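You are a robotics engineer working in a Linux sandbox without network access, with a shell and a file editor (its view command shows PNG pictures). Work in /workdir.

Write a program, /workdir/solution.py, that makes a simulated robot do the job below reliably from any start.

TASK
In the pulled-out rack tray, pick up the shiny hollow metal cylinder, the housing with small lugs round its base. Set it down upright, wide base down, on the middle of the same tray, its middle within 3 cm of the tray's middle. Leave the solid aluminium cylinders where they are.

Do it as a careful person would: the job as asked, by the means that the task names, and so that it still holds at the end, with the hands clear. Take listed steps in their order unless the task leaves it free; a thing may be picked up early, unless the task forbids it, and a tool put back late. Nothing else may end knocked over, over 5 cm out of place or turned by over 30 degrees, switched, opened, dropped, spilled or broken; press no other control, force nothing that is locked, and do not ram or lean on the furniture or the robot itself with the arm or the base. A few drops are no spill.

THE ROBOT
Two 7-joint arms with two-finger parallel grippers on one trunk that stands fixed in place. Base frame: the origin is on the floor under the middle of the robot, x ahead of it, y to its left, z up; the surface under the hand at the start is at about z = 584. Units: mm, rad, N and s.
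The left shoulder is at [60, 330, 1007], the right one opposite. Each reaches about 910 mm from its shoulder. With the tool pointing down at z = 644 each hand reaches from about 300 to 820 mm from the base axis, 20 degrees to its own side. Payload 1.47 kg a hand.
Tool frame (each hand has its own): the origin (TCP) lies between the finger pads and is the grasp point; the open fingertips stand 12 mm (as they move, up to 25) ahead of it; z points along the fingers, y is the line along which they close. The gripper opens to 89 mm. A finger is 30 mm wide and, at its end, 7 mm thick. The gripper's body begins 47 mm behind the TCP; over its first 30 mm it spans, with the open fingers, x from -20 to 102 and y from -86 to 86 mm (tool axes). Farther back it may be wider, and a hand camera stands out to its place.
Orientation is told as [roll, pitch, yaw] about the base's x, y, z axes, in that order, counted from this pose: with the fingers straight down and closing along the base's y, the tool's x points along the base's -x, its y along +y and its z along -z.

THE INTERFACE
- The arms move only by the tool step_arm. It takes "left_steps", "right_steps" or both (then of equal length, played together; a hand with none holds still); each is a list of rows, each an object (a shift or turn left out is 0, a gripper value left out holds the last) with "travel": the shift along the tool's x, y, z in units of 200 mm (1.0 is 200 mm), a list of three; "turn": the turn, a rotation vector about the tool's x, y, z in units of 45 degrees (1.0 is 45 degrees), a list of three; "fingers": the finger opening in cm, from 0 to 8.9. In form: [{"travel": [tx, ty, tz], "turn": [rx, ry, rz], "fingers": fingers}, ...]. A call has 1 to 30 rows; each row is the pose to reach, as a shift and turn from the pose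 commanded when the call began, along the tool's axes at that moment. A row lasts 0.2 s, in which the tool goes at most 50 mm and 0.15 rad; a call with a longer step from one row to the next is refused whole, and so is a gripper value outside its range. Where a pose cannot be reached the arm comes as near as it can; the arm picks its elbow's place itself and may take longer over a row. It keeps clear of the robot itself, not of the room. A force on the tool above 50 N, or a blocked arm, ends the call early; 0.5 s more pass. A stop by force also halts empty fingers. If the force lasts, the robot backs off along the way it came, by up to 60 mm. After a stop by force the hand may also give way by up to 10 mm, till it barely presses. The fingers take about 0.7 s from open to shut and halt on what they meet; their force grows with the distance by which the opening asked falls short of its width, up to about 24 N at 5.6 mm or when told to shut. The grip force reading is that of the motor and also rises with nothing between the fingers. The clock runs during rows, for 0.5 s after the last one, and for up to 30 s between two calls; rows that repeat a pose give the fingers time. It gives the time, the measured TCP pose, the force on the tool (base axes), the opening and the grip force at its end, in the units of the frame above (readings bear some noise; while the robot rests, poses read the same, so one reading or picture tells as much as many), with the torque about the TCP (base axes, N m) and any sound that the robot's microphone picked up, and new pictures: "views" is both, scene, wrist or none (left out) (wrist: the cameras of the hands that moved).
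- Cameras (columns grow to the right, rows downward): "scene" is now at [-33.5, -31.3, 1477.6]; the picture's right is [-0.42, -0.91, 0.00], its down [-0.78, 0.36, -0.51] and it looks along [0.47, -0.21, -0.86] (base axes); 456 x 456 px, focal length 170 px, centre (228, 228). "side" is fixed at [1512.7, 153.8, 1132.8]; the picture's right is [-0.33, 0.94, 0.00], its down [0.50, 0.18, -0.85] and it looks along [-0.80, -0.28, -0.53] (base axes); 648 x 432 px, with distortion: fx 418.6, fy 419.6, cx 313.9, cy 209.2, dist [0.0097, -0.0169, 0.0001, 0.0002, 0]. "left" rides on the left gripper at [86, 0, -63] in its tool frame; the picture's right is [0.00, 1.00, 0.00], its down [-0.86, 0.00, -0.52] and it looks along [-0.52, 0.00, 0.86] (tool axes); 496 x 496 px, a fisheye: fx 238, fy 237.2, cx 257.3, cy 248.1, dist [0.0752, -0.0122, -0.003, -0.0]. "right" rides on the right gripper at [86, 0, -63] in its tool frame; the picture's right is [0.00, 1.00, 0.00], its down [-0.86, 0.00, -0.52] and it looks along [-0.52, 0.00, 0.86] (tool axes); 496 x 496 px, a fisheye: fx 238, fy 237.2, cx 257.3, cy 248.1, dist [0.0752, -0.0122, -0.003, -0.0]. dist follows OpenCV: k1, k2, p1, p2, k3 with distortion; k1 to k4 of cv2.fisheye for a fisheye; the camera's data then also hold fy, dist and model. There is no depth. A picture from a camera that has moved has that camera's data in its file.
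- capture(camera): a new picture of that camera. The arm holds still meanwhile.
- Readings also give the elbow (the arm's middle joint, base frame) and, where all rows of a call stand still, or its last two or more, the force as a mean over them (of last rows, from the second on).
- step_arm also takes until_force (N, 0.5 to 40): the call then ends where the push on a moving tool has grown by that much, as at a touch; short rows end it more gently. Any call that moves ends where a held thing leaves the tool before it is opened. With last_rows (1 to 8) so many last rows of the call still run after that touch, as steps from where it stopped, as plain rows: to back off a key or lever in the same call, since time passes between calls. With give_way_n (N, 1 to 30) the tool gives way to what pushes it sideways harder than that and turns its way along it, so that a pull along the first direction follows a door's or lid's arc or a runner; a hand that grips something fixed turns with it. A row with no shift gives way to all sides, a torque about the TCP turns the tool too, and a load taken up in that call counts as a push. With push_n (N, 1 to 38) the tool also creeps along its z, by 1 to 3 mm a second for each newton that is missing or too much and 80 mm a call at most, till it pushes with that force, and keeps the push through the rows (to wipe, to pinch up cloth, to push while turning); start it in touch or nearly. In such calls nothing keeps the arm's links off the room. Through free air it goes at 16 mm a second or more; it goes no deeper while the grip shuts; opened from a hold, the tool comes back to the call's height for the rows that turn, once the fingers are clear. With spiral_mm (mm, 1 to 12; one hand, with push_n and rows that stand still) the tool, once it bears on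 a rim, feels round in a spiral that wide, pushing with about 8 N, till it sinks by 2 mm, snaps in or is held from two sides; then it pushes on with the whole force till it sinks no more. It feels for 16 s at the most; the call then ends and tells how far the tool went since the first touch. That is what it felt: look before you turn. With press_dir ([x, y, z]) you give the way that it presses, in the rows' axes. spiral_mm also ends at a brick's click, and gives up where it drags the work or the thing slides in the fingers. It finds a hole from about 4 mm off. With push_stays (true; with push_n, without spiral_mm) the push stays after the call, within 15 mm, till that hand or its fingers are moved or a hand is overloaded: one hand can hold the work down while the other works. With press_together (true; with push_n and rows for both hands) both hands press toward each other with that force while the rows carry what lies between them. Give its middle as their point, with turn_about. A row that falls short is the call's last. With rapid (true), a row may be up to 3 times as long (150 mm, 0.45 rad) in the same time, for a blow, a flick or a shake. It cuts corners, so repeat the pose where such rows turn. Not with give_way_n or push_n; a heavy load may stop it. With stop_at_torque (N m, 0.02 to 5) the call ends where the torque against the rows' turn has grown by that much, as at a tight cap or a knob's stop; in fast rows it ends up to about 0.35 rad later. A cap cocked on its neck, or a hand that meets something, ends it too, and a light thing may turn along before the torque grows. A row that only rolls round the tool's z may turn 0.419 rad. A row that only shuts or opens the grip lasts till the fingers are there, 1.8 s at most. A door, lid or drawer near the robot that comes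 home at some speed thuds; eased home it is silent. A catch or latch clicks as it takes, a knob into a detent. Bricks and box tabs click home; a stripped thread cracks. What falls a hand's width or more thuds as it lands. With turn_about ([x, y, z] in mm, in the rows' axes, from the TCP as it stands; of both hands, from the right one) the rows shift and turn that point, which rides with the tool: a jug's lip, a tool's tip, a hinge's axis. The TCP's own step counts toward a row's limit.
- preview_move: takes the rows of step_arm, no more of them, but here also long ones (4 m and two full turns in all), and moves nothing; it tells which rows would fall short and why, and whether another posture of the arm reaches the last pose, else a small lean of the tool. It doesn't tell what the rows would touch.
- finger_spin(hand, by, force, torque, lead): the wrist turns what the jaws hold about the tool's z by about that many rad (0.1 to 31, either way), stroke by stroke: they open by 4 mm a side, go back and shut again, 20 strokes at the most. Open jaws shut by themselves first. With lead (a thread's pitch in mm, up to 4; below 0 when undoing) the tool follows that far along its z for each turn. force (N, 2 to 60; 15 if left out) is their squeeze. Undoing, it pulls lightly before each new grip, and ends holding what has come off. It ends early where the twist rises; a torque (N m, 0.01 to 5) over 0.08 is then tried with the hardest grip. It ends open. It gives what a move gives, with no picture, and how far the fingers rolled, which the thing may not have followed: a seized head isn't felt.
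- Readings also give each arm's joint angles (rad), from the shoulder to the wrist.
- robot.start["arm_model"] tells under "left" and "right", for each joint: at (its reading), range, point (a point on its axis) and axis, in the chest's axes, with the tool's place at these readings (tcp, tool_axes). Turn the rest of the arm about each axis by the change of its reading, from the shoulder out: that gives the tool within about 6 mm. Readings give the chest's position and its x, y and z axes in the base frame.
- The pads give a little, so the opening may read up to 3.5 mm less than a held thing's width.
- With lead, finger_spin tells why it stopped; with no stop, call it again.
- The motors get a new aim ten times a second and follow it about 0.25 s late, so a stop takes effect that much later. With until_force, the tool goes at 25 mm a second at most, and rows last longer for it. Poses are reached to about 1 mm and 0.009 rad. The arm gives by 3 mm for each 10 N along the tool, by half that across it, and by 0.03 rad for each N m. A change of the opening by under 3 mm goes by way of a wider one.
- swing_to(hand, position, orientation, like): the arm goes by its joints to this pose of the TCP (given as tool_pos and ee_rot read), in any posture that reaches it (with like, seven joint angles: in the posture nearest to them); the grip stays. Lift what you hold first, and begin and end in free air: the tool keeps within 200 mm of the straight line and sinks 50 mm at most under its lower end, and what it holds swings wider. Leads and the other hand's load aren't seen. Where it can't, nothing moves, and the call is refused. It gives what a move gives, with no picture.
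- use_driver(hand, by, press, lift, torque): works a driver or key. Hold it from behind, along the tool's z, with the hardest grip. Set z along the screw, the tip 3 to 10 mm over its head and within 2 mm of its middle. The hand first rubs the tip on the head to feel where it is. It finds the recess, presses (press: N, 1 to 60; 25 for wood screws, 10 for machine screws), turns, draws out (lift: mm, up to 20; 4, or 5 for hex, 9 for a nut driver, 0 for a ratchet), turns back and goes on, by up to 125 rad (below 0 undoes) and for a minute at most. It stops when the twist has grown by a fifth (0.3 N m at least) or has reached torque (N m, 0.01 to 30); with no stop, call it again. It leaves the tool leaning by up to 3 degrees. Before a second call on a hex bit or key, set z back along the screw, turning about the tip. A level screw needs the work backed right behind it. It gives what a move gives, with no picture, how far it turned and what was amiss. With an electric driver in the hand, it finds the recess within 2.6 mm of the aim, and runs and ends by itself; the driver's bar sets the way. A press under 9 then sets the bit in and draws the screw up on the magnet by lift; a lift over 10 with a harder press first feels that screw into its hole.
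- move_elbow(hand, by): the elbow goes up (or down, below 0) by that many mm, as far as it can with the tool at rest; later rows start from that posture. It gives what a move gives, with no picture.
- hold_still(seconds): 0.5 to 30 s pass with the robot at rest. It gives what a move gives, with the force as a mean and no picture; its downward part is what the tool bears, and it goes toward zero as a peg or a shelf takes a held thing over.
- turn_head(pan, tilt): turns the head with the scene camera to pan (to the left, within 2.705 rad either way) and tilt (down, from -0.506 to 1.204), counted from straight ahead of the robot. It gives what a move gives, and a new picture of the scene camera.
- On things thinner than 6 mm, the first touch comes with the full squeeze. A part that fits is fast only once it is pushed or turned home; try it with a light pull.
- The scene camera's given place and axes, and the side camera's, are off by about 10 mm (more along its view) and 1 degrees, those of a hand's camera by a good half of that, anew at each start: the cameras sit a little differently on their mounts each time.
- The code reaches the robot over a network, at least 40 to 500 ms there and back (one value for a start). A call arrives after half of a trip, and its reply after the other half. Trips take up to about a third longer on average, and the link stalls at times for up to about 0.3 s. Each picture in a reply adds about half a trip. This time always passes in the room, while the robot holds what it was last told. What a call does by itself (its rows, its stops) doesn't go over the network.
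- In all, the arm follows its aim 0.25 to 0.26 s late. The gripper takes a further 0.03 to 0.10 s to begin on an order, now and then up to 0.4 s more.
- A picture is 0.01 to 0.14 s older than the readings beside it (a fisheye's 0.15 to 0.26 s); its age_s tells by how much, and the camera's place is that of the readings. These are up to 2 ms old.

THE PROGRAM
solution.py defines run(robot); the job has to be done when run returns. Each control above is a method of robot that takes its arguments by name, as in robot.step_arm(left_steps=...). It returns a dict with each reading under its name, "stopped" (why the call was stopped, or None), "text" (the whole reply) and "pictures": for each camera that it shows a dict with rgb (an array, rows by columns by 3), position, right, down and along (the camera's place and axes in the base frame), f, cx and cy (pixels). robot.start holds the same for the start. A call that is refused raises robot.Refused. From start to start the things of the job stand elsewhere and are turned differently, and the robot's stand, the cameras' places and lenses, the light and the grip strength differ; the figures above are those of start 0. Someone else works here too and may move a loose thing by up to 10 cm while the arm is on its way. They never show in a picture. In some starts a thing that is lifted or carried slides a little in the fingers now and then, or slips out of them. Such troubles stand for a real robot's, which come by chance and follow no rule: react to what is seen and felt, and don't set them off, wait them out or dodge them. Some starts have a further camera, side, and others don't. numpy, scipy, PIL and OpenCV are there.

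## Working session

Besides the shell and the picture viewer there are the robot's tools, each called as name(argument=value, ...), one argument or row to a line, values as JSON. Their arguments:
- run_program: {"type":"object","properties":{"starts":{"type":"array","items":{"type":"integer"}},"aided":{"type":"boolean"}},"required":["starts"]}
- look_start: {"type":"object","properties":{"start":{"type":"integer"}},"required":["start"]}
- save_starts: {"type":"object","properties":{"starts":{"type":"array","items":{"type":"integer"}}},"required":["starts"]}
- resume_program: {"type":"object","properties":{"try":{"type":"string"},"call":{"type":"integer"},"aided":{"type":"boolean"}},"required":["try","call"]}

Start 0 reads:
t: 0.0
left_tool_pos: [510.8, -20.2, 823.4]
left_ee_rot: [0.0, 0.0, -0.002]
left_ft_force: [-0.3, 0.7, 0.0]
left_ft_torque: [-0.01, -0.02, 0.0]
left_opening: 88.7
left_finger_force: 0.0
left_joint angles: [0.419, 0.517, 0.276, 1.791, -0.178, 0.857, -2.365]
left_elbow: [227.2, 243.8, 1238.0]
right_tool_pos: [368.4, -430.7, 840.4]
right_ee_rot: [0.0, 0.0, 0.0]
right_ft_force: [0.5, -0.4, 0.0]
right_ft_torque: [0.01, -0.03, 0.0]
right_opening: 89.1
right_finger_force: 0.1
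right_joint angles: [-1.183, -0.421, 0.911, 2.707, 0.487, 0.763, 2.461]
right_elbow: [66.0, -230.3, 1288.1]
chest position: [-0.1, 0.1, 1007.1]
chest axes: [[1.0, -0.0004, 0.0], [0.0004, 1.0, 0.0], [0.0, 0.0, 1.0]]
head pan, tilt: [-0.429, 1.033]
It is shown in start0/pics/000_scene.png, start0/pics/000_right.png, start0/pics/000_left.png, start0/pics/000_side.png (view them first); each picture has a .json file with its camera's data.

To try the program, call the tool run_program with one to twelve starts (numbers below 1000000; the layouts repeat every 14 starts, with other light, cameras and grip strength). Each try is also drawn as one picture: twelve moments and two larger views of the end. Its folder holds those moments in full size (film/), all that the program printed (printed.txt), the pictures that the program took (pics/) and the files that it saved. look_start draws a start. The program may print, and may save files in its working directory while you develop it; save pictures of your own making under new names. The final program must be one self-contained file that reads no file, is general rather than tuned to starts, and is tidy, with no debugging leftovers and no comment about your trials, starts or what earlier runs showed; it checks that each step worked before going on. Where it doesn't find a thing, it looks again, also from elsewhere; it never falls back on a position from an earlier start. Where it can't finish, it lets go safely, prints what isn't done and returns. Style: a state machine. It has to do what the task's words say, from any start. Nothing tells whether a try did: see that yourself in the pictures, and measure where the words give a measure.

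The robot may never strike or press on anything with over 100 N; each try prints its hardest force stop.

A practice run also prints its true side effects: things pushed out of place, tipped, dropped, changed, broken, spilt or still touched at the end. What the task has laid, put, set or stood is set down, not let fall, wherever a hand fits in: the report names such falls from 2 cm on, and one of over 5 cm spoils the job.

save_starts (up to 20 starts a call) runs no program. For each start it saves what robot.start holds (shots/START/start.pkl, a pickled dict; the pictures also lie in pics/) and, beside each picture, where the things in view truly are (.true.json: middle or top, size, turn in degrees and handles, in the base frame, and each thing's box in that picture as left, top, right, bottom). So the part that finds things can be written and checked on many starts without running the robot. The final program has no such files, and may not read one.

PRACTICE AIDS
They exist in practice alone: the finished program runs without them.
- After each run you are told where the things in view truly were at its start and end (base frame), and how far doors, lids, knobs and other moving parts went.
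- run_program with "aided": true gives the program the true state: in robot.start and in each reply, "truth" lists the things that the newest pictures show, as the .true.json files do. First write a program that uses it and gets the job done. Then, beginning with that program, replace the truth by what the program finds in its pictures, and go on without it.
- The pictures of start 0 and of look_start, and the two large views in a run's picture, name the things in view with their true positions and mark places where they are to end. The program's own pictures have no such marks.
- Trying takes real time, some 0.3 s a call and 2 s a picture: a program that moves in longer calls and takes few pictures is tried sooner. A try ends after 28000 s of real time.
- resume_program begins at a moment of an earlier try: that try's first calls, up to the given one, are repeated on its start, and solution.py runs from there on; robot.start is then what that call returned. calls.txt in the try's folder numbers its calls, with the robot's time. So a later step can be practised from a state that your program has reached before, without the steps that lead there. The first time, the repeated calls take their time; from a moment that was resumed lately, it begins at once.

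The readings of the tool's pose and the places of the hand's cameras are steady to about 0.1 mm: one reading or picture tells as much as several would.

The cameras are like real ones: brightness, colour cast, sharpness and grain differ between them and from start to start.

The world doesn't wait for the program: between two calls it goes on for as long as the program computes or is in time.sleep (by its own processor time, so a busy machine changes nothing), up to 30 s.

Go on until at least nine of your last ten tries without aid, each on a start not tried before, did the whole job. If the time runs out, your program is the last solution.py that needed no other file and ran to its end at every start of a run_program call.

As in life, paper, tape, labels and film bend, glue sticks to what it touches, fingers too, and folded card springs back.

```bash
cd /workdir; ls -laR . | head -50; cat start0/pics/*.json; nproc; free -g; python3 -c "import cv2, scipy, numpy; print(cv2.__version__, scipy.__version__, numpy.__version__)"
```

```text
.:
total 16
drwxr-xr-x  4 agent agent 4096 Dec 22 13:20 .
drwxr-xr-x 22 root  root  4096 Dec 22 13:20 ..
drwxr-xr-x  2 agent agent 4096 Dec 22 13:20 pics
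drwxr-xr-x  3 agent agent 4096 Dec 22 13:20 start0

./pics:
total 8
drwxr-xr-x 2 agent agent 4096 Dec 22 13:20 .
drwxr-xr-x 4 agent agent 4096 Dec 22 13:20 ..

./start0:
total 12
drwxr-xr-x 3 agent agent 4096 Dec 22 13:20 .
drwxr-xr-x 4 agent agent 4096 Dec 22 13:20 ..
drwxr-xr-x 2 agent agent 4096 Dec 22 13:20 pics

./start0/pics:
total 1400
drwxr-xr-x 2 agent agent   4096 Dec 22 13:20 .
drwxr-xr-x 3 agent agent   4096 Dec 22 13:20 ..
-rw-r--r-- 1 agent agent    264 Jan  1  1970 000_left.json
-rw-r--r-- 1 agent agent 304363 Jan  1  1970 000_left.png
-rw-r--r-- 1 agent agent    265 Jan  1  1970 000_right.json
-rw-r--r-- 1 agent agent 361979 Jan  1  1970 000_right.png
-rw-r--r-- 1 agent agent    196 Jan  1  1970 000_scene.json
-rw-r--r-- 1 agent agent 311099 Jan  1  1970 000_scene.png
-rw-r--r-- 1 agent agent    275 Jan  1  1970 000_side.json
-rw-r--r-- 1 agent agent 424090 Jan  1  1970 000_side.png
{"position": [424.9, -20.6, 887.0], "right": [0.0008, 1.0, 0.0004], "down": [0.8558, -0.0009, 0.5174], "along": [0.5174, -0.0, -0.8558], "f": 238.0, "cx": 257.3, "cy": 248.1, "fy": 237.2, "dist": [0.0752, -0.0122, -0.003, -0.0], "model": "fisheye", "age_s": 0.202}{"position": [281.5, -431.7, 902.7], "right": [0.0007, 1.0, 0.001], "down": [0.8556, -0.0012, 0.5177], "along": [0.5177, 0.0006, -0.8556], "f": 238.0, "cx": 257.3, "cy": 248.1, "fy": 237.2, "dist": [0.0752, -0.0122, -0.003, -0.0], "model": "fisheye", "age_s": 0.18}{"position": [-33.5, -31.3, 1477.6], "right": [-0.4159, -0.9094, 0.0], "down": [-0.7807, 0.3571, -0.5128], "along": [0.4663, -0.2133, -0.8585], "f": 170.5, "cx": 228.0, "cy": 228.0, "age_s": 0.02}{"position": [1512.7, 153.8, 1132.8], "right": [-0.3346, 0.9424, 0.0], "down": [0.4963, 0.1762, -0.8501], "along": [-0.8011, -0.2845, -0.5266], "f": 418.6, "cx": 313.9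, "cy": 209.2, "fy": 419.6, "dist": [0.0097, -0.0169, 0.0001, 0.0002, 0], "model": "radial", "age_s": 0.054}2
               total        used        free      shared  buff/cache   available
Mem:               3           0           3           0           0           3
Swap:              0           0           0
4.12.0 1.16.1 2.3.5
```

View /workdir/start0/pics/000_scene.png

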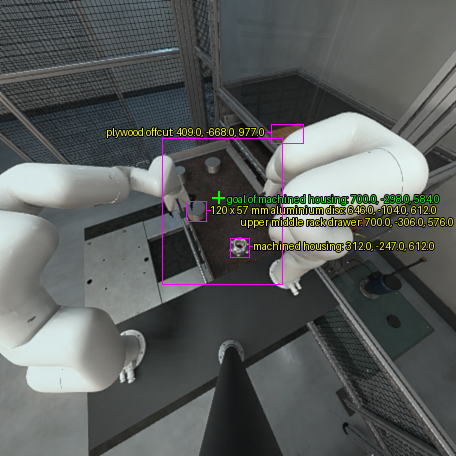

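View /workdir/start0/pics/000_left.png

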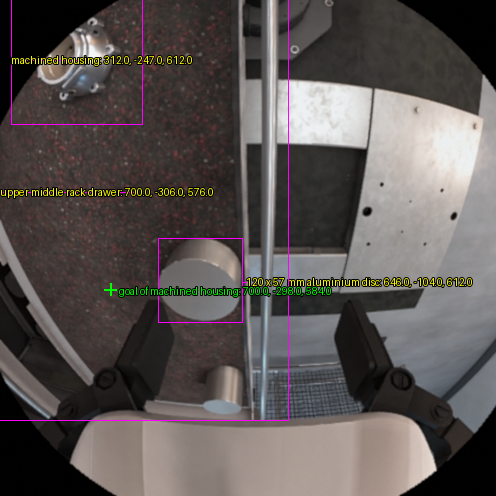

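View /workdir/start0/pics/000_right.png

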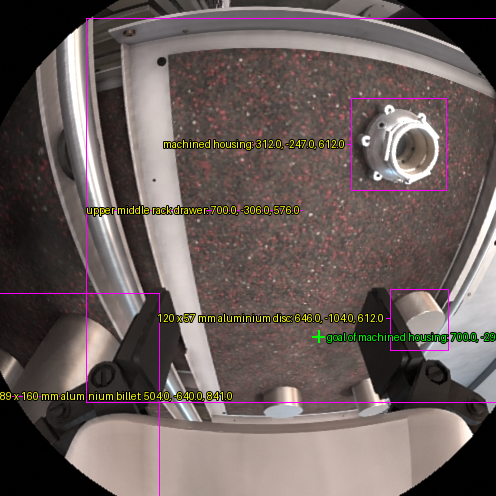

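View /workdir/start0/pics/000_side.png

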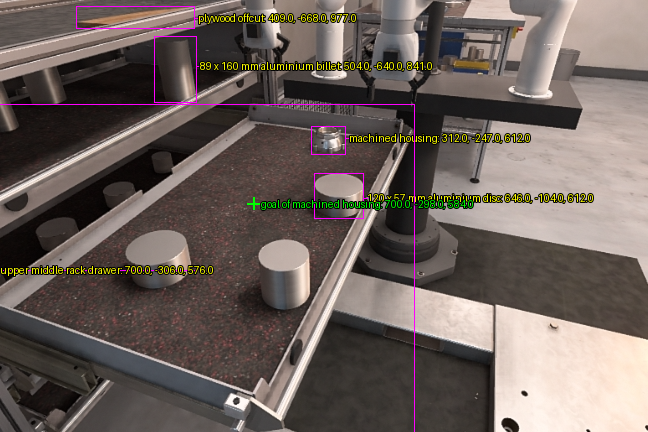

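save_starts(
  starts=[0,1,2,3,4,5,6,7,8,9,10,11,12,13,14,15,16,17,18,19],
)

```text
shots/0: start.pkl, pics/000_scene.true.json, pics/000_right.true.json, pics/000_left.true.json, pics/000_side.true.json
shots/1: start.pkl, pics/000_scene.true.json, pics/000_right.true.json, pics/000_left.true.json, pics/000_side.true.json
shots/2: start.pkl, pics/000_scene.true.json, pics/000_right.true.json, pics/000_left.true.json, pics/000_side.true.json
shots/3: start.pkl, pics/000_scene.true.json, pics/000_right.true.json, pics/000_left.true.json, pics/000_side.true.json
shots/4: start.pkl, pics/000_scene.true.json, pics/000_right.true.json, pics/000_left.true.json, pics/000_side.true.json
shots/5: start.pkl, pics/000_scene.true.json, pics/000_right.true.json, pics/000_left.true.json, pics/000_side.true.json
shots/6: start.pkl, pics/000_scene.true.json, pics/000_right.true.json, pics/000_left.true.json, pics/000_side.true.json
shots/7: start.pkl, pics/000_scene.true.json, pics/000_right.true.json, pics/000_left.true.json, pics/000_side.true.json
shots/8: start.pkl, pics/000_scene.true.json, pics/000_right.true.json, pics/000_left.true.json, pics/000_side.true.json
shots/9: start.pkl, pics/000_scene.true.json, pics/000_right.true.json, pics/000_left.true.json, pics/000_side.true.json
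shots/10: start.pkl, pics/000_scene.true.json, pics/000_right.true.json, pics/000_left.true.json, pics/000_side.true.json
shots/11: start.pkl, pics/000_scene.true.json, pics/000_right.true.json, pics/000_left.true.json, pics/000_side.true.json
shots/12: start.pkl, pics/000_scene.true.json, pics/000_right.true.json, pics/000_left.true.json, pics/000_side.true.json
shots/13: start.pkl, pics/000_scene.true.json, pics/000_right.true.json, pics/000_left.true.json, pics/000_side.true.json
shots/14: start.pkl, pics/000_scene.true.json, pics/000_right.true.json, pics/000_left.true.json, pics/000_side.true.json
shots/15: start.pkl, pics/000_scene.true.json, pics/000_right.true.json, pics/000_left.true.json, pics/000_side.true.json
shots/16: start.pkl, pics/000_scene.true.json, pics/000_right.true.json, pics/000_left.true.json, pics/000_side.true.json
shots/17: start.pkl, pics/000_scene.true.json, pics/000_right.true.json, pics/000_left.true.json, pics/000_side.true.json
shots/18: start.pkl, pics/000_scene.true.json, pics/000_right.true.json, pics/000_left.true.json, pics/000_side.true.json
shots/19: start.pkl, pics/000_scene.true.json, pics/000_right.true.json, pics/000_left.true.json, pics/000_side.true.json
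```

```bash
cd /workdir; ls shots/0/pics; cat shots/0/pics/000_scene.true.json; echo; cat shots/0/pics/000_side.true.json; echo; python3 -c "
import pickle, numpy as np
d=pickle.load(open('shots/0/start.pkl','rb'))
for k,v in d.items():
    if k=='pictures':
        for c,p in v.items(): print(c,{a:(b if a!='rgb' else b.shape) for a,b in p.items()})
    else: print(k,repr(v))
"
```

```text
000_left.json
000_left.png
000_left.true.json
000_right.json
000_right.png
000_right.true.json
000_scene.json
000_scene.png
000_scene.true.json
000_side.json
000_side.png
000_side.true.json
{"time_s": 0.0, "things": [{"name": "machined housing", "centre": [312.0, -247.0, 612.0], "size": [117.0, 103.0, 56.0], "yaw": 148.0, "tilt": 0, "foot_top_z": [584.0, 640.0], "box": [230, 238, 249, 257]}, {"name": "upper middle rack tray", "top": [700.0, -298.0, 584.0], "size": [960.0, 470.0], "yaw": 180.0}, {"name": "89 x 160 mm aluminium billet", "centre": [504.0, -640.0, 841.0], "size": [89.0, 89.0, 160.0], "yaw": -160.0, "tilt": 0, "foot_top_z": [761.0, 921.0]}, {"name": "120 x 57 mm aluminium disc", "centre": [646.0, -104.0, 612.0], "size": [120.0, 120.0, 57.0], "yaw": -175.0, "tilt": 0, "foot_top_z": [584.0, 641.0], "box": [186, 201, 206, 221]}, {"name": "plywood offcut", "centre": [409.0, -668.0, 977.0], "size": [542.0, 204.0, 12.0], "yaw": 180.0, "tilt": 0, "foot_top_z": [971.0, 983.0], "box": [271, 124, 303, 143]}, {"name": "upper middle rack drawer", "centre": [700.0, -306.0, 576.0], "handles": [[400.0, -4.0, 612.0]], "moves": "slides", "axis": [0.0, 1.0, 0.0], "now": 527.0, "shut_open": [0.0, 527.0], "box": [162, 138, 282, 284]}]}
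{"time_s": 0.0, "things": [{"name": "machined housing", "centre": [312.0, -247.0, 612.0], "size": [117.0, 103.0, 56.0], "yaw": 148.0, "tilt": 0, "foot_top_z": [584.0, 640.0], "box": [311, 126, 345, 154]}, {"name": "upper middle rack tray", "top": [700.0, -298.0, 584.0], "size": [960.0, 470.0], "yaw": 180.0}, {"name": "89 x 160 mm aluminium billet", "centre": [504.0, -640.0, 841.0], "size": [89.0, 89.0, 160.0], "yaw": -160.0, "tilt": 0, "foot_top_z": [761.0, 921.0], "box": [154, 36, 196, 102]}, {"name": "120 x 57 mm aluminium disc", "centre": [646.0, -104.0, 612.0], "size": [120.0, 120.0, 57.0], "yaw": -175.0, "tilt": 0, "foot_top_z": [584.0, 641.0], "box": [314, 173, 363, 218]}, {"name": "plywood offcut", "centre": [409.0, -668.0, 977.0], "size": [542.0, 204.0, 12.0], "yaw": 180.0, "tilt": 0, "foot_top_z": [971.0, 983.0], "box": [76, 6, 194, 28]}, {"name": "upper middle rack drawer", "centre": [700.0, -306.0, 576.0], "handles": [[400.0, -4.0, 612.0]], "moves": "slides", "axis": [0.0, 1.0, 0.0], "now": 527.0, "shut_open": [0.0, 527.0], "box": [-23, 104, 414, 437]}]}
stopped None
text 't: 0.0\nleft_tool_pos: [510.8, -20.2, 823.4]\nleft_ee_rot: [0.0, 0.0, -0.002]\nleft_ft_force: [-0.3, 0.7, 0.0]\nleft_ft_torque: [-0.01, -0.02, 0.0]\nleft_opening: 88.7\nleft_finger_force: 0.0\nleft_joint angles: [0.419, 0.517, 0.276, 1.791, -0.178, 0.857, -2.365]\nleft_elbow: [227.2, 243.8, 1238.0]\nright_tool_pos: [368.4, -430.7, 840.4]\nright_ee_rot: [0.0, 0.0, 0.0]\nright_ft_force: [0.5, -0.4, 0.0]\nright_ft_torque: [0.01, -0.03, 0.0]\nright_opening: 89.1\nright_finger_force: 0.1\nright_joint angles: [-1.183, -0.421, 0.911, 2.707, 0.487, 0.763, 2.461]\nright_elbow: [66.0, -230.3, 1288.1]\nchest position: [-0.1, 0.1, 1007.1]\nchest axes: [[1.0, -0.0004, 0.0], [0.0004, 1.0, 0.0], [0.0, 0.0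, 1.0]]\nhead pan, tilt: [-0.429, 1.033]'
t 0.0
left_tool_pos [510.8, -20.2, 823.4]
left_ee_rot [0.0, 0.0, -0.002]
left_ft_force [-0.3, 0.7, 0.0]
left_ft_torque [-0.01, -0.02, 0.0]
left_opening 88.7
left_finger_force 0.0
left_joint angles [0.419, 0.517, 0.276, 1.791, -0.178, 0.857, -2.365]
left_elbow [227.2, 243.8, 1238.0]
right_tool_pos [368.4, -430.7, 840.4]
right_ee_rot [0.0, 0.0, 0.0]
right_ft_force [0.5, -0.4, 0.0]
right_ft_torque [0.01, -0.03, 0.0]
right_opening 89.1
right_finger_force 0.1
right_joint angles [-1.183, -0.421, 0.911, 2.707, 0.487, 0.763, 2.461]
right_elbow [66.0, -230.3, 1288.1]
chest position [-0.1, 0.1, 1007.1]
chest axes [[1.0, -0.0004, 0.0], [0.0004, 1.0, 0.0], [0.0, 0.0, 1.0]]
head pan, tilt [-0.429, 1.033]
scene {'position': array([ -33.5,  -31.3, 1477.6]), 'right': array([-0.4159, -0.9094,  0.    ]), 'down': array([-0.7807,  0.3571, -0.5128]), 'along': array([ 0.4663, -0.2133, -0.8585]), 'f': 170.5, 'cx': 228.0, 'cy': 228.0, 'age_s': 0.02, 'rgb': (456, 456, 3)}
right {'position': array([ 281.5, -431.7,  902.7]), 'right': array([7.e-04, 1.e+00, 1.e-03]), 'down': array([ 0.8556, -0.0012,  0.5177]), 'along': array([ 5.177e-01,  6.000e-04, -8.556e-01]), 'f': 238.0, 'cx': 257.3, 'cy': 248.1, 'fy': 237.2, 'dist': array([ 0.0752, -0.0122, -0.003 , -0.    ]), 'model': 'fisheye', 'age_s': 0.18, 'rgb': (496, 496, 3)}
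left {'position': array([424.9, -20.6, 887. ]), 'right': array([8.e-04, 1.e+00, 4.e-04]), 'down': array([ 0.8558, -0.0009,  0.5174]), 'along': array([ 0.5174, -0.    , -0.8558]), 'f': 238.0, 'cx': 257.3, 'cy': 248.1, 'fy': 237.2, 'dist': array([ 0.0752, -0.0122, -0.003 , -0.    ]), 'model': 'fisheye', 'age_s': 0.202, 'rgb': (496, 496, 3)}
side {'position': array([1512.7,  153.8, 1132.8]), 'right': array([-0.3346,  0.9424,  0.    ]), 'down': array([ 0.4963,  0.1762, -0.8501]), 'along': array([-0.8011, -0.2845, -0.5266]), 'f': 418.6, 'cx': 313.9, 'cy': 209.2, 'fy': 419.6, 'dist': array([ 0.0097, -0.0169,  0.0001,  0.0002,  0.    ]), 'model': 'radial', 'age_s': 0.054, 'rgb': (432, 648, 3)}
arm_model {'left': {'at': [0.41888, 0.51732, 0.27559, 1.79088, -0.1789, 0.85765, -2.36457], 'range': [[-3.05433, 3.05433], [-2.02458, 2.05949], [-3.05433, 3.05433], [-0.05236, 3.15905], [-3.05433, 3.05433], [-1.65806, 3.10669], [-3.05433, 3.05433]], 'point': [[60.0, 330.0, 0.0], [60.0, 330.0, 0.0], [192.4, 271.1, 254.7], [226.7, 240.2, 229.7], [456.5, 33.2, 63.3], [456.5, 33.2, 63.3], [510.7, -20.1, -33.7]], 'axis': [[0.0, 0.0, -1.0], [0.4068, 0.9135, 0.0], [-0.4518, 0.2012, -0.8692], [0.6075, 0.7829, -0.1345], [-0.539, 0.5307, 0.6541], [0.7016, 0.7126, 0.0], [-0.0001, 0.0001, 1.0]], 'slides': [False, False, False, False, False, False, False], 'tcp': [510.7, -20.1, -183.5], 'tool_axes': [[-1.0, 0.0005, -0.0001], [0.0005, 1.0, -0.0001], [0.0001, -0.0001, -1.0]]}, 'right': {'at': [-1.18281, -0.42062, 0.91089, 2.7077, 0.48642, 0.76253, 2.46039], 'range': [[-3.05433, 3.05433], [-2.02458, 2.05949], [-3.05433, 3.05433], [-0.05236, 3.15905], [-3.05433, 3.05433], [-1.65806, 3.10669], [-3.05433, 3.05433]], 'point': [[60.0, -330.0, 0.0], [60.0, -330.0, 0.0], [14.7, -219.3, 267.5], [64.2, -230.8, 280.6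], [309.3, -382.8, 80.3], [309.3, -382.8, 80.3], [368.4, -430.7, -16.7]], 'axis': [[0.0, 0.0, 1.0], [0.9257, 0.3784, 0.0], [-0.1545, 0.378, 0.9128], [0.2946, 0.8995, -0.3226], [0.5367, -0.435, -0.723], [0.63, 0.7766, 0.0004], [0.0003, 0.0002, -1.0]], 'slides': [False, False, False, False, False, False, False], 'tcp': [368.4, -430.7, -166.5], 'tool_axes': [[-1.0, 0.0004, -0.0003], [0.0004, 1.0, 0.0002], [0.0003, 0.0002, -1.0]]}}
```

```bash
cd /workdir; cat > list.py <<'E'
import pickle, json, glob, sys, os
for s in sorted(int(x) for x in os.listdir('shots')):
    d=pickle.load(open(f'shots/{s}/start.pkl','rb'))
    th={}
    for f in glob.glob(f'shots/{s}/pics/*.true.json'):
        for t in json.load(open(f))['things']: th[t['name']]=t
    print('==',s,'L',d['left_tool_pos'],d['left_ee_rot'],'R',d['right_tool_pos'],d['right_ee_rot'],d['head pan, tilt'],d['chest position'],list(d['pictures']))
    for n,t in th.items():
        print('   ',n,{k:v for k,v in t.items() if k not in('name','box')})
E
python3 list.py
```

```text
== 0 L [510.8, -20.2, 823.4] [0.0, 0.0, -0.002] R [368.4, -430.7, 840.4] [0.0, 0.0, 0.0] [-0.429, 1.033] [-0.1, 0.1, 1007.1] ['scene', 'right', 'left', 'side']
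    machined housing {'centre': [312.0, -247.0, 612.0], 'size': [117.0, 103.0, 56.0], 'yaw': 148.0, 'tilt': 0, 'foot_top_z': [584.0, 640.0]}
    upper middle rack tray {'top': [700.0, -298.0, 584.0], 'size': [960.0, 470.0], 'yaw': 180.0}
    89 x 160 mm aluminium billet {'centre': [504.0, -640.0, 841.0], 'size': [89.0, 89.0, 160.0], 'yaw': -160.0, 'tilt': 0, 'foot_top_z': [761.0, 921.0]}
    120 x 57 mm aluminium disc {'centre': [646.0, -104.0, 612.0], 'size': [120.0, 120.0, 57.0], 'yaw': -175.0, 'tilt': 0, 'foot_top_z': [584.0, 641.0]}
    plywood offcut {'centre': [409.0, -668.0, 977.0], 'size': [542.0, 204.0, 12.0], 'yaw': 180.0, 'tilt': 0, 'foot_top_z': [971.0, 983.0]}
    upper middle rack drawer {'centre': [700.0, -306.0, 576.0], 'handles': [[400.0, -4.0, 612.0]], 'moves': 'slides', 'axis': [0.0, 1.0, 0.0], 'now': 527.0, 'shut_open': [0.0, 527.0]}
== 1 L [529.9, -67.3, 926.3] [0.0, 0.0, 0.0] R [378.3, -484.0, 843.4] [0.0, 0.0, 0.0] [-0.478, 1.021] [-0.1, 0.1, 1007.0] ['scene', 'right', 'left', 'side']
    machined housing {'centre': [457.0, -229.0, 612.0], 'size': [117.0, 103.0, 56.0], 'yaw': 24.0, 'tilt': 0, 'foot_top_z': [584.0, 640.0]}
    upper middle rack tray {'top': [700.0, -348.0, 584.0], 'size': [960.0, 470.0], 'yaw': 180.0}
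    89 x 160 mm aluminium billet {'centre': [504.0, -690.0, 841.0], 'size': [89.0, 89.0, 160.0], 'yaw': -160.0, 'tilt': 0, 'foot_top_z': [761.0, 921.0]}
    plywood offcut {'centre': [409.0, -718.0, 977.0], 'size': [542.0, 204.0, 12.0], 'yaw': 180.0, 'tilt': 0, 'foot_top_z': [971.0, 983.0]}
    120 x 57 mm aluminium disc {'centre': [639.0, -154.0, 612.0], 'size': [120.0, 120.0, 57.0], 'yaw': -175.0, 'tilt': 0, 'foot_top_z': [584.0, 641.0]}
    upper middle rack drawer {'centre': [700.0, -356.0, 576.0], 'handles': [[400.0, -54.0, 612.0]], 'moves': 'slides', 'axis': [0.0, 1.0, 0.0], 'now': 527.0, 'shut_open': [0.0, 527.0]}
== 2 L [529.6, -69.0, 925.9] [0.0, 0.0, 0.0] R [343.4, -408.9, 828.7] [0.0, 0.0, 0.0] [-0.513, 1.061] [-0.0, -0.0, 1007.0] ['scene', 'right', 'left', 'side']
    machined housing {'centre': [491.0, -287.0, 612.0], 'size': [117.0, 103.0, 56.0], 'yaw': -64.0, 'tilt': 0, 'foot_top_z': [584.0, 640.0]}
    upper middle rack tray {'top': [750.0, -298.0, 584.0], 'size': [960.0, 470.0], 'yaw': 180.0}
    89 x 160 mm aluminium billet {'centre': [554.0, -640.0, 841.0], 'size': [89.0, 89.0, 160.0], 'yaw': -160.0, 'tilt': 0, 'foot_top_z': [761.0, 921.0]}
    plywood offcut {'centre': [459.0, -668.0, 977.0], 'size': [542.0, 204.0, 12.0], 'yaw': 180.0, 'tilt': 0, 'foot_top_z': [971.0, 983.0]}
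    120 x 57 mm aluminium disc {'centre': [829.0, -104.0, 612.0], 'size': [120.0, 120.0, 57.0], 'yaw': -175.0, 'tilt': 0, 'foot_top_z': [584.0, 641.0]}
== 3 L [462.7, 9.2, 846.7] [0.0, 0.0, 0.0] R [294.3, -357.0, 919.1] [0.0, 0.0, 0.0] [-0.471, 0.929] [0.1, -0.1, 1007.2] ['scene', 'right', 'left', 'side']
    machined housing {'centre': [340.0, -204.0, 612.0], 'size': [117.0, 103.0, 56.0], 'yaw': -111.0, 'tilt': 0, 'foot_top_z': [584.0, 640.0]}
    upper middle rack tray {'top': [700.0, -298.0, 584.0], 'size': [960.0, 470.0], 'yaw': 180.0}
    plywood offcut {'centre': [409.0, -668.0, 977.0], 'size': [542.0, 204.0, 12.0], 'yaw': 180.0, 'tilt': 0, 'foot_top_z': [971.0, 983.0]}
    89 x 160 mm aluminium billet {'centre': [504.0, -640.0, 841.0], 'size': [89.0, 89.0, 160.0], 'yaw': -160.0, 'tilt': 0, 'foot_top_z': [761.0, 921.0]}
    120 x 57 mm aluminium disc {'centre': [734.0, -104.0, 612.0], 'size': [120.0, 120.0, 57.0], 'yaw': -175.0, 'tilt': 0, 'foot_top_z': [584.0, 641.0]}
== 4 L [515.6, -41.2, 925.9] [0.0, 0.0, 0.0] R [368.3, -440.4, 841.9] [0.0, 0.0, 0.0] [-0.4, 1.114] [-0.0, 0.2, 1007.1] ['scene', 'right', 'left', 'side']
    machined housing {'centre': [346.0, -270.0, 612.0], 'size': [117.0, 103.0, 56.0], 'yaw': -142.0, 'tilt': 0, 'foot_top_z': [584.0, 640.0]}
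    upper middle rack tray {'top': [750.0, -298.0, 584.0], 'size': [960.0, 470.0], 'yaw': 180.0}
    89 x 160 mm aluminium billet {'centre': [554.0, -640.0, 841.0], 'size': [89.0, 89.0, 160.0], 'yaw': -160.0, 'tilt': 0, 'foot_top_z': [761.0, 921.0]}
    plywood offcut {'centre': [459.0, -668.0, 977.0], 'size': [542.0, 204.0, 12.0], 'yaw': 180.0, 'tilt': 0, 'foot_top_z': [971.0, 983.0]}
    120 x 57 mm aluminium disc {'centre': [795.0, -104.0, 612.0], 'size': [120.0, 120.0, 57.0], 'yaw': -175.0, 'tilt': 0, 'foot_top_z': [584.0, 641.0]}
== 5 L [527.3, -85.1, 920.3] [0.0, 0.0, 0.0] R [340.2, -449.4, 850.9] [0.0, 0.0, -0.002] [-0.674, 1.185] [0.1, -0.0, 1007.0] ['scene', 'right', 'left', 'side']
    machined housing {'centre': [333.0, -270.0, 612.0], 'size': [117.0, 103.0, 56.0], 'yaw': 99.0, 'tilt': 0, 'foot_top_z': [584.0, 640.0]}
    upper middle rack tray {'top': [750.0, -298.0, 584.0], 'size': [960.0, 470.0], 'yaw': 180.0}
    89 x 160 mm aluminium billet {'centre': [554.0, -640.0, 841.0], 'size': [89.0, 89.0, 160.0], 'yaw': -160.0, 'tilt': 0, 'foot_top_z': [761.0, 921.0]}
    plywood offcut {'centre': [459.0, -668.0, 977.0], 'size': [542.0, 204.0, 12.0], 'yaw': 180.0, 'tilt': 0, 'foot_top_z': [971.0, 983.0]}
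    120 x 57 mm aluminium disc {'centre': [750.0, -148.0, 612.0], 'size': [120.0, 120.0, 57.0], 'yaw': -175.0, 'tilt': 0, 'foot_top_z': [584.0, 641.0]}
== 6 L [583.9, -0.2, 877.4] [0.0, 0.0, 0.0] R [346.7, -399.2, 858.2] [0.002, -0.002, 0.0] [-0.648, 1.133] [-0.1, -0.0, 1007.0] ['scene', 'right', 'left', 'side']
    machined housing {'centre': [365.0, -263.0, 612.0], 'size': [117.0, 103.0, 56.0], 'yaw': -36.0, 'tilt': 0, 'foot_top_z': [584.0, 640.0]}
    upper middle rack tray {'top': [700.0, -298.0, 584.0], 'size': [960.0, 470.0], 'yaw': 180.0}
    120 x 57 mm aluminium disc {'centre': [553.0, -104.0, 612.0], 'size': [120.0, 120.0, 57.0], 'yaw': -175.0, 'tilt': 0, 'foot_top_z': [584.0, 641.0]}
    89 x 160 mm aluminium billet {'centre': [504.0, -640.0, 841.0], 'size': [89.0, 89.0, 160.0], 'yaw': -160.0, 'tilt': 0, 'foot_top_z': [761.0, 921.0]}
    plywood offcut {'centre': [409.0, -668.0, 977.0], 'size': [542.0, 204.0, 12.0], 'yaw': 180.0, 'tilt': 0, 'foot_top_z': [971.0, 983.0]}
    upper middle rack drawer {'centre': [700.0, -306.0, 576.0], 'handles': [[400.0, -4.0, 612.0]], 'moves': 'slides', 'axis': [0.0, 1.0, 0.0], 'now': 527.0, 'shut_open': [0.0, 527.0]}
== 7 L [525.2, -95.5, 893.8] [0.0, 0.0, 0.0] R [307.0, -437.0, 845.4] [0.0, 0.0, 0.0] [-0.517, 0.925] [0.2, -0.1, 1006.9] ['scene', 'right', 'left', 'side']
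    machined housing {'centre': [371.0, -329.0, 612.0], 'size': [117.0, 103.0, 56.0], 'yaw': 10.0, 'tilt': 0, 'foot_top_z': [584.0, 640.0]}
    upper middle rack tray {'top': [750.0, -298.0, 584.0], 'size': [960.0, 470.0], 'yaw': 180.0}
    120 x 57 mm aluminium disc {'centre': [650.0, -104.0, 612.0], 'size': [120.0, 120.0, 57.0], 'yaw': -175.0, 'tilt': 0, 'foot_top_z': [584.0, 641.0]}
    89 x 160 mm aluminium billet {'centre': [554.0, -640.0, 841.0], 'size': [89.0, 89.0, 160.0], 'yaw': -160.0, 'tilt': 0, 'foot_top_z': [761.0, 921.0]}
    plywood offcut {'centre': [459.0, -668.0, 977.0], 'size': [542.0, 204.0, 12.0], 'yaw': 180.0, 'tilt': 0, 'foot_top_z': [971.0, 983.0]}
    upper middle rack drawer {'centre': [750.0, -306.0, 576.0], 'handles': [[450.0, -4.0, 612.0]], 'moves': 'slides', 'axis': [0.0, 1.0, 0.0], 'now': 527.0, 'shut_open': [0.0, 527.0]}
== 8 L [526.0, 40.5, 884.6] [0.0, 0.0, 0.0] R [346.1, -307.3, 874.9] [0.0, -0.002, 0.0] [-0.712, 0.918] [0.0, 0.0, 1007.0] ['scene', 'right', 'left', 'side']
    machined housing {'centre': [523.0, -250.0, 612.0], 'size': [117.0, 103.0, 56.0], 'yaw': -136.0, 'tilt': 0, 'foot_top_z': [584.0, 640.0]}
    upper middle rack tray {'top': [800.0, -298.0, 584.0], 'size': [960.0, 470.0], 'yaw': 180.0}
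    120 x 57 mm aluminium disc {'centre': [765.0, -104.0, 612.0], 'size': [120.0, 120.0, 57.0], 'yaw': -175.0, 'tilt': 0, 'foot_top_z': [584.0, 641.0]}
    plywood offcut {'centre': [509.0, -668.0, 977.0], 'size': [542.0, 204.0, 12.0], 'yaw': 180.0, 'tilt': 0, 'foot_top_z': [971.0, 983.0]}
    89 x 160 mm aluminium billet {'centre': [604.0, -640.0, 841.0], 'size': [89.0, 89.0, 160.0], 'yaw': -160.0, 'tilt': 0, 'foot_top_z': [761.0, 921.0]}
== 9 L [462.7, -2.1, 859.6] [0.0, 0.0, 0.0] R [341.9, -312.2, 850.9] [0.0, 0.0, 0.0] [-0.349, 1.056] [-0.0, 0.1, 1007.2] ['scene', 'right', 'left', 'side']
    machined housing {'centre': [540.0, -140.0, 612.0], 'size': [117.0, 103.0, 56.0], 'yaw': -84.0, 'tilt': 0, 'foot_top_z': [584.0, 640.0]}
    upper middle rack tray {'top': [700.0, -298.0, 584.0], 'size': [960.0, 470.0], 'yaw': 180.0}
    89 x 160 mm aluminium billet {'centre': [504.0, -640.0, 841.0], 'size': [89.0, 89.0, 160.0], 'yaw': -160.0, 'tilt': 0, 'foot_top_z': [761.0, 921.0]}
    120 x 57 mm aluminium disc {'centre': [700.0, -151.0, 612.0], 'size': [120.0, 120.0, 57.0], 'yaw': -175.0, 'tilt': 0, 'foot_top_z': [584.0, 641.0]}
    plywood offcut {'centre': [409.0, -668.0, 977.0], 'size': [542.0, 204.0, 12.0], 'yaw': 180.0, 'tilt': 0, 'foot_top_z': [971.0, 983.0]}
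== 10 L [601.7, 77.8, 852.8] [0.0, 0.0, 0.0] R [491.2, -325.0, 855.1] [0.0, -0.002, 0.0] [-0.541, 1.122] [-0.2, -0.1, 1006.9] ['scene', 'right', 'left', 'side']
    machined housing {'centre': [482.0, -81.0, 612.0], 'size': [117.0, 103.0, 56.0], 'yaw': -23.0, 'tilt': 0, 'foot_top_z': [584.0, 640.0]}
    upper middle rack tray {'top': [700.0, -248.0, 584.0], 'size': [960.0, 470.0], 'yaw': -180.0}
    89 x 160 mm aluminium billet {'centre': [504.0, -590.0, 841.0], 'size': [89.0, 89.0, 160.0], 'yaw': -160.0, 'tilt': 0, 'foot_top_z': [761.0, 921.0]}
    plywood offcut {'centre': [409.0, -618.0, 977.0], 'size': [542.0, 204.0, 12.0], 'yaw': -180.0, 'tilt': 0, 'foot_top_z': [971.0, 983.0]}
    120 x 57 mm aluminium disc {'centre': [806.0, -54.0, 612.0], 'size': [120.0, 120.0, 57.0], 'yaw': -175.0, 'tilt': 0, 'foot_top_z': [584.0, 641.0]}
    upper middle rack drawer {'centre': [700.0, -256.0, 576.0], 'handles': [[400.0, 46.0, 612.0]], 'moves': 'slides', 'axis': [0.0, 1.0, 0.0], 'now': 527.0, 'shut_open': [0.0, 527.0]}
    upper middle drawer runner {'centre': [700.0, -554.0, 563.0], 'moves': 'slides', 'axis': [0.0, 1.0, 0.0], 'now': 263.5, 'shut_open': [0.0, 266.0]}
== 11 L [529.1, 72.9, 902.0] [0.0, 0.0, 0.0] R [359.3, -345.9, 830.8] [0.0, 0.0, 0.0] [-0.223, 0.859] [-0.2, 0.1, 1006.8] ['scene', 'right', 'left', 'side']
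    machined housing {'centre': [424.0, -112.0, 612.0], 'size': [117.0, 103.0, 56.0], 'yaw': -79.0, 'tilt': 0, 'foot_top_z': [584.0, 640.0]}
    upper middle rack tray {'top': [800.0, -248.0, 584.0], 'size': [960.0, 470.0], 'yaw': -180.0}
    120 x 57 mm aluminium disc {'centre': [658.0, -54.0, 612.0], 'size': [120.0, 120.0, 57.0], 'yaw': -175.0, 'tilt': 0, 'foot_top_z': [584.0, 641.0]}
    89 x 160 mm aluminium billet {'centre': [604.0, -590.0, 841.0], 'size': [89.0, 89.0, 160.0], 'yaw': -160.0, 'tilt': 0, 'foot_top_z': [761.0, 921.0]}
    plywood offcut {'centre': [509.0, -618.0, 977.0], 'size': [542.0, 204.0, 12.0], 'yaw': -180.0, 'tilt': 0, 'foot_top_z': [971.0, 983.0]}
== 12 L [508.3, 5.8, 891.3] [0.0, 0.0, 0.0] R [357.9, -293.3, 843.4] [0.0, 0.0, 0.0] [-0.7, 1.147] [-0.1, 0.1, 1006.9] ['scene', 'right', 'left', 'side']
    machined housing {'centre': [473.0, -118.0, 612.0], 'size': [117.0, 103.0, 56.0], 'yaw': -129.0, 'tilt': 0, 'foot_top_z': [584.0, 640.0]}
    upper middle rack tray {'top': [750.0, -298.0, 584.0], 'size': [960.0, 470.0], 'yaw': 180.0}
    120 x 57 mm aluminium disc {'centre': [750.0, -135.0, 612.0], 'size': [120.0, 120.0, 57.0], 'yaw': -175.0, 'tilt': 0, 'foot_top_z': [584.0, 641.0]}
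    89 x 160 mm aluminium billet {'centre': [554.0, -640.0, 841.0], 'size': [89.0, 89.0, 160.0], 'yaw': -160.0, 'tilt': 0, 'foot_top_z': [761.0, 921.0]}
    plywood offcut {'centre': [459.0, -668.0, 977.0], 'size': [542.0, 204.0, 12.0], 'yaw': 180.0, 'tilt': 0, 'foot_top_z': [971.0, 983.0]}
== 13 L [462.7, -7.5, 912.8] [0.0, 0.0, 0.0] R [357.5, -293.8, 837.6] [0.002, -0.002, 0.0] [-0.372, 1.162] [0.1, -0.1, 1007.1] ['scene', 'right', 'left', 'side']
    machined housing {'centre': [414.0, -141.0, 612.0], 'size': [117.0, 103.0, 56.0], 'yaw': -64.0, 'tilt': 0, 'foot_top_z': [584.0, 640.0]}
    upper middle rack tray {'top': [700.0, -248.0, 584.0], 'size': [960.0, 470.0], 'yaw': 180.0}
    89 x 160 mm aluminium billet {'centre': [504.0, -590.0, 841.0], 'size': [89.0, 89.0, 160.0], 'yaw': -160.0, 'tilt': 0, 'foot_top_z': [761.0, 921.0]}
    120 x 57 mm aluminium disc {'centre': [629.0, -54.0, 612.0], 'size': [120.0, 120.0, 57.0], 'yaw': -175.0, 'tilt': 0, 'foot_top_z': [584.0, 641.0]}
    plywood offcut {'centre': [409.0, -618.0, 977.0], 'size': [542.0, 204.0, 12.0], 'yaw': 180.0, 'tilt': 0, 'foot_top_z': [971.0, 983.0]}
    upper middle rack drawer {'centre': [700.0, -256.0, 576.0], 'handles': [[400.0, 46.0, 612.0]], 'moves': 'slides', 'axis': [0.0, 1.0, 0.0], 'now': 527.0, 'shut_open': [0.0, 527.0]}
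== 14 L [552.6, -70.7, 893.4] [0.0, 0.0, 0.0] R [354.9, -370.9, 819.8] [0.0, 0.0, -0.001] [-0.784, 0.967] [-0.0, 0.1, 1007.0] ['scene', 'right', 'left', 'side']
    machined housing {'centre': [312.0, -247.0, 612.0], 'size': [117.0, 103.0, 56.0], 'yaw': 148.0, 'tilt': 0, 'foot_top_z': [584.0, 640.0]}
    upper middle rack tray {'top': [700.0, -298.0, 584.0], 'size': [960.0, 470.0], 'yaw': -180.0}
    120 x 57 mm aluminium disc {'centre': [646.0, -104.0, 612.0], 'size': [120.0, 120.0, 57.0], 'yaw': -175.0, 'tilt': 0, 'foot_top_z': [584.0, 641.0]}
    89 x 160 mm aluminium billet {'centre': [504.0, -640.0, 841.0], 'size': [89.0, 89.0, 160.0], 'yaw': -160.0, 'tilt': 0, 'foot_top_z': [761.0, 921.0]}
    plywood offcut {'centre': [409.0, -668.0, 977.0], 'size': [542.0, 204.0, 12.0], 'yaw': -180.0, 'tilt': 0, 'foot_top_z': [971.0, 983.0]}
    upper middle rack drawer {'centre': [700.0, -306.0, 576.0], 'handles': [[400.0, -4.0, 612.0]], 'moves': 'slides', 'axis': [0.0, 1.0, 0.0], 'now': 527.0, 'shut_open': [0.0, 527.0]}
== 15 L [528.1, -11.2, 858.3] [0.0, 0.0, 0.0] R [331.2, -418.8, 878.1] [0.0, 0.0, 0.0] [-0.84, 1.009] [0.0, 0.0, 1007.0] ['scene', 'right', 'left', 'side']
    machined housing {'centre': [457.0, -229.0, 612.0], 'size': [117.0, 103.0, 56.0], 'yaw': 24.0, 'tilt': 0, 'foot_top_z': [584.0, 640.0]}
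    upper middle rack tray {'top': [700.0, -348.0, 584.0], 'size': [960.0, 470.0], 'yaw': 180.0}
    120 x 57 mm aluminium disc {'centre': [639.0, -154.0, 612.0], 'size': [120.0, 120.0, 57.0], 'yaw': -175.0, 'tilt': 0, 'foot_top_z': [584.0, 641.0]}
    plywood offcut {'centre': [409.0, -718.0, 977.0], 'size': [542.0, 204.0, 12.0], 'yaw': 180.0, 'tilt': 0, 'foot_top_z': [971.0, 983.0]}
    89 x 160 mm aluminium billet {'centre': [504.0, -690.0, 841.0], 'size': [89.0, 89.0, 160.0], 'yaw': -160.0, 'tilt': 0, 'foot_top_z': [761.0, 921.0]}
== 16 L [529.2, -72.4, 889.7] [0.0, 0.0, 0.0] R [359.4, -358.1, 888.3] [0.0, 0.0, 0.0] [-0.449, 0.962] [-0.0, -0.0, 1007.1] ['scene', 'right', 'left', 'side']
    machined housing {'centre': [491.0, -287.0, 612.0], 'size': [117.0, 103.0, 56.0], 'yaw': -64.0, 'tilt': 0, 'foot_top_z': [584.0, 640.0]}
    upper middle rack tray {'top': [750.0, -298.0, 584.0], 'size': [960.0, 470.0], 'yaw': -180.0}
    plywood offcut {'centre': [459.0, -668.0, 977.0], 'size': [542.0, 204.0, 12.0], 'yaw': -180.0, 'tilt': 0, 'foot_top_z': [971.0, 983.0]}
    89 x 160 mm aluminium billet {'centre': [554.0, -640.0, 841.0], 'size': [89.0, 89.0, 160.0], 'yaw': -160.0, 'tilt': 0, 'foot_top_z': [761.0, 921.0]}
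    120 x 57 mm aluminium disc {'centre': [829.0, -104.0, 612.0], 'size': [120.0, 120.0, 57.0], 'yaw': -175.0, 'tilt': 0, 'foot_top_z': [584.0, 641.0]}
    upper middle rack drawer {'centre': [750.0, -306.0, 576.0], 'handles': [[450.0, -4.0, 612.0]], 'moves': 'slides', 'axis': [0.0, 1.0, 0.0], 'now': 527.0, 'shut_open': [0.0, 527.0]}
== 17 L [528.9, -72.1, 926.0] [0.0, 0.0, 0.0] R [341.2, -370.0, 895.4] [0.0, 0.0, 0.0] [-0.367, 0.899] [-0.0, -0.1, 1007.1] ['scene', 'right', 'left', 'side']
    machined housing {'centre': [340.0, -204.0, 612.0], 'size': [117.0, 103.0, 56.0], 'yaw': -111.0, 'tilt': 0, 'foot_top_z': [584.0, 640.0]}
    upper middle rack tray {'top': [700.0, -298.0, 584.0], 'size': [960.0, 470.0], 'yaw': -180.0}
    plywood offcut {'centre': [409.0, -668.0, 977.0], 'size': [542.0, 204.0, 12.0], 'yaw': -180.0, 'tilt': 0, 'foot_top_z': [971.0, 983.0]}
    89 x 160 mm aluminium billet {'centre': [504.0, -640.0, 841.0], 'size': [89.0, 89.0, 160.0], 'yaw': -160.0, 'tilt': 0, 'foot_top_z': [761.0, 921.0]}
    120 x 57 mm aluminium disc {'centre': [734.0, -104.0, 612.0], 'size': [120.0, 120.0, 57.0], 'yaw': -175.0, 'tilt': 0, 'foot_top_z': [584.0, 641.0]}
== 18 L [513.2, -56.1, 926.1] [0.0, 0.0, -0.002] R [388.1, -425.0, 915.7] [0.0, 0.0, 0.0] [-0.649, 1.182] [0.0, 0.1, 1006.8] ['scene', 'right', 'left', 'side']
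    machined housing {'centre': [346.0, -270.0, 612.0], 'size': [117.0, 103.0, 56.0], 'yaw': -142.0, 'tilt': 0, 'foot_top_z': [584.0, 640.0]}
    upper middle rack tray {'top': [750.0, -298.0, 584.0], 'size': [960.0, 470.0], 'yaw': 180.0}
    plywood offcut {'centre': [459.0, -668.0, 977.0], 'size': [542.0, 204.0, 12.0], 'yaw': 180.0, 'tilt': 0, 'foot_top_z': [971.0, 983.0]}
    89 x 160 mm aluminium billet {'centre': [554.0, -640.0, 841.0], 'size': [89.0, 89.0, 160.0], 'yaw': -160.0, 'tilt': 0, 'foot_top_z': [761.0, 921.0]}
    120 x 57 mm aluminium disc {'centre': [795.0, -104.0, 612.0], 'size': [120.0, 120.0, 57.0], 'yaw': -175.0, 'tilt': 0, 'foot_top_z': [584.0, 641.0]}
== 19 L [529.2, -72.3, 910.6] [0.0, 0.0, 0.0] R [414.0, -428.9, 882.3] [0.0, 0.0, 0.0] [-0.712, 1.14] [0.1, -0.1, 1007.1] ['scene', 'right', 'left', 'side']
    machined housing {'centre': [333.0, -270.0, 612.0], 'size': [117.0, 103.0, 56.0], 'yaw': 99.0, 'tilt': 0, 'foot_top_z': [584.0, 640.0]}
    upper middle rack tray {'top': [750.0, -298.0, 584.0], 'size': [960.0, 470.0], 'yaw': 180.0}
    89 x 160 mm aluminium billet {'centre': [554.0, -640.0, 841.0], 'size': [89.0, 89.0, 160.0], 'yaw': -160.0, 'tilt': 0, 'foot_top_z': [761.0, 921.0]}
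    120 x 57 mm aluminium disc {'centre': [750.0, -148.0, 612.0], 'size': [120.0, 120.0, 57.0], 'yaw': -175.0, 'tilt': 0, 'foot_top_z': [584.0, 641.0]}
```

```bash
cd /workdir; mkdir -p viz; cat > mont.py <<'E'
import cv2, numpy as np, sys
def mont(files,cols,out,scale=1):
    ims=[cv2.imread(f) if isinstance(f,str) else f for f in files]
    ims=[cv2.resize(i,None,fx=scale,fy=scale,interpolation=cv2.INTER_AREA if scale<1 else cv2.INTER_CUBIC) for i in ims]
    h=max(i.shape[0] for i in ims); w=max(i.shape[1] for i in ims)
    rows=(len(ims)+cols-1)//cols
    M=np.zeros((rows*h,cols*w,3),np.uint8)
    for k,i in enumerate(ims):
        M[k//cols*h:k//cols*h+i.shape[0],k%cols*w:k%cols*w+i.shape[1]]=i
    cv2.imwrite(out,M)
if __name__=='__main__':
    mont([f'shots/{s}/pics/000_side.png' for s in range(14)],4,'viz/side.png',0.75)
    mont([f'shots/{s}/pics/000_scene.png' for s in range(14)],4,'viz/scene.png',1)
    mont([f'shots/{s}/pics/000_right.png' for s in range(14)],4,'viz/right.png',1)
    mont([f'shots/{s}/pics/000_left.png' for s in range(14)],4,'viz/left.png',1)
E
python3 mont.py
```

```text
(no output)
```

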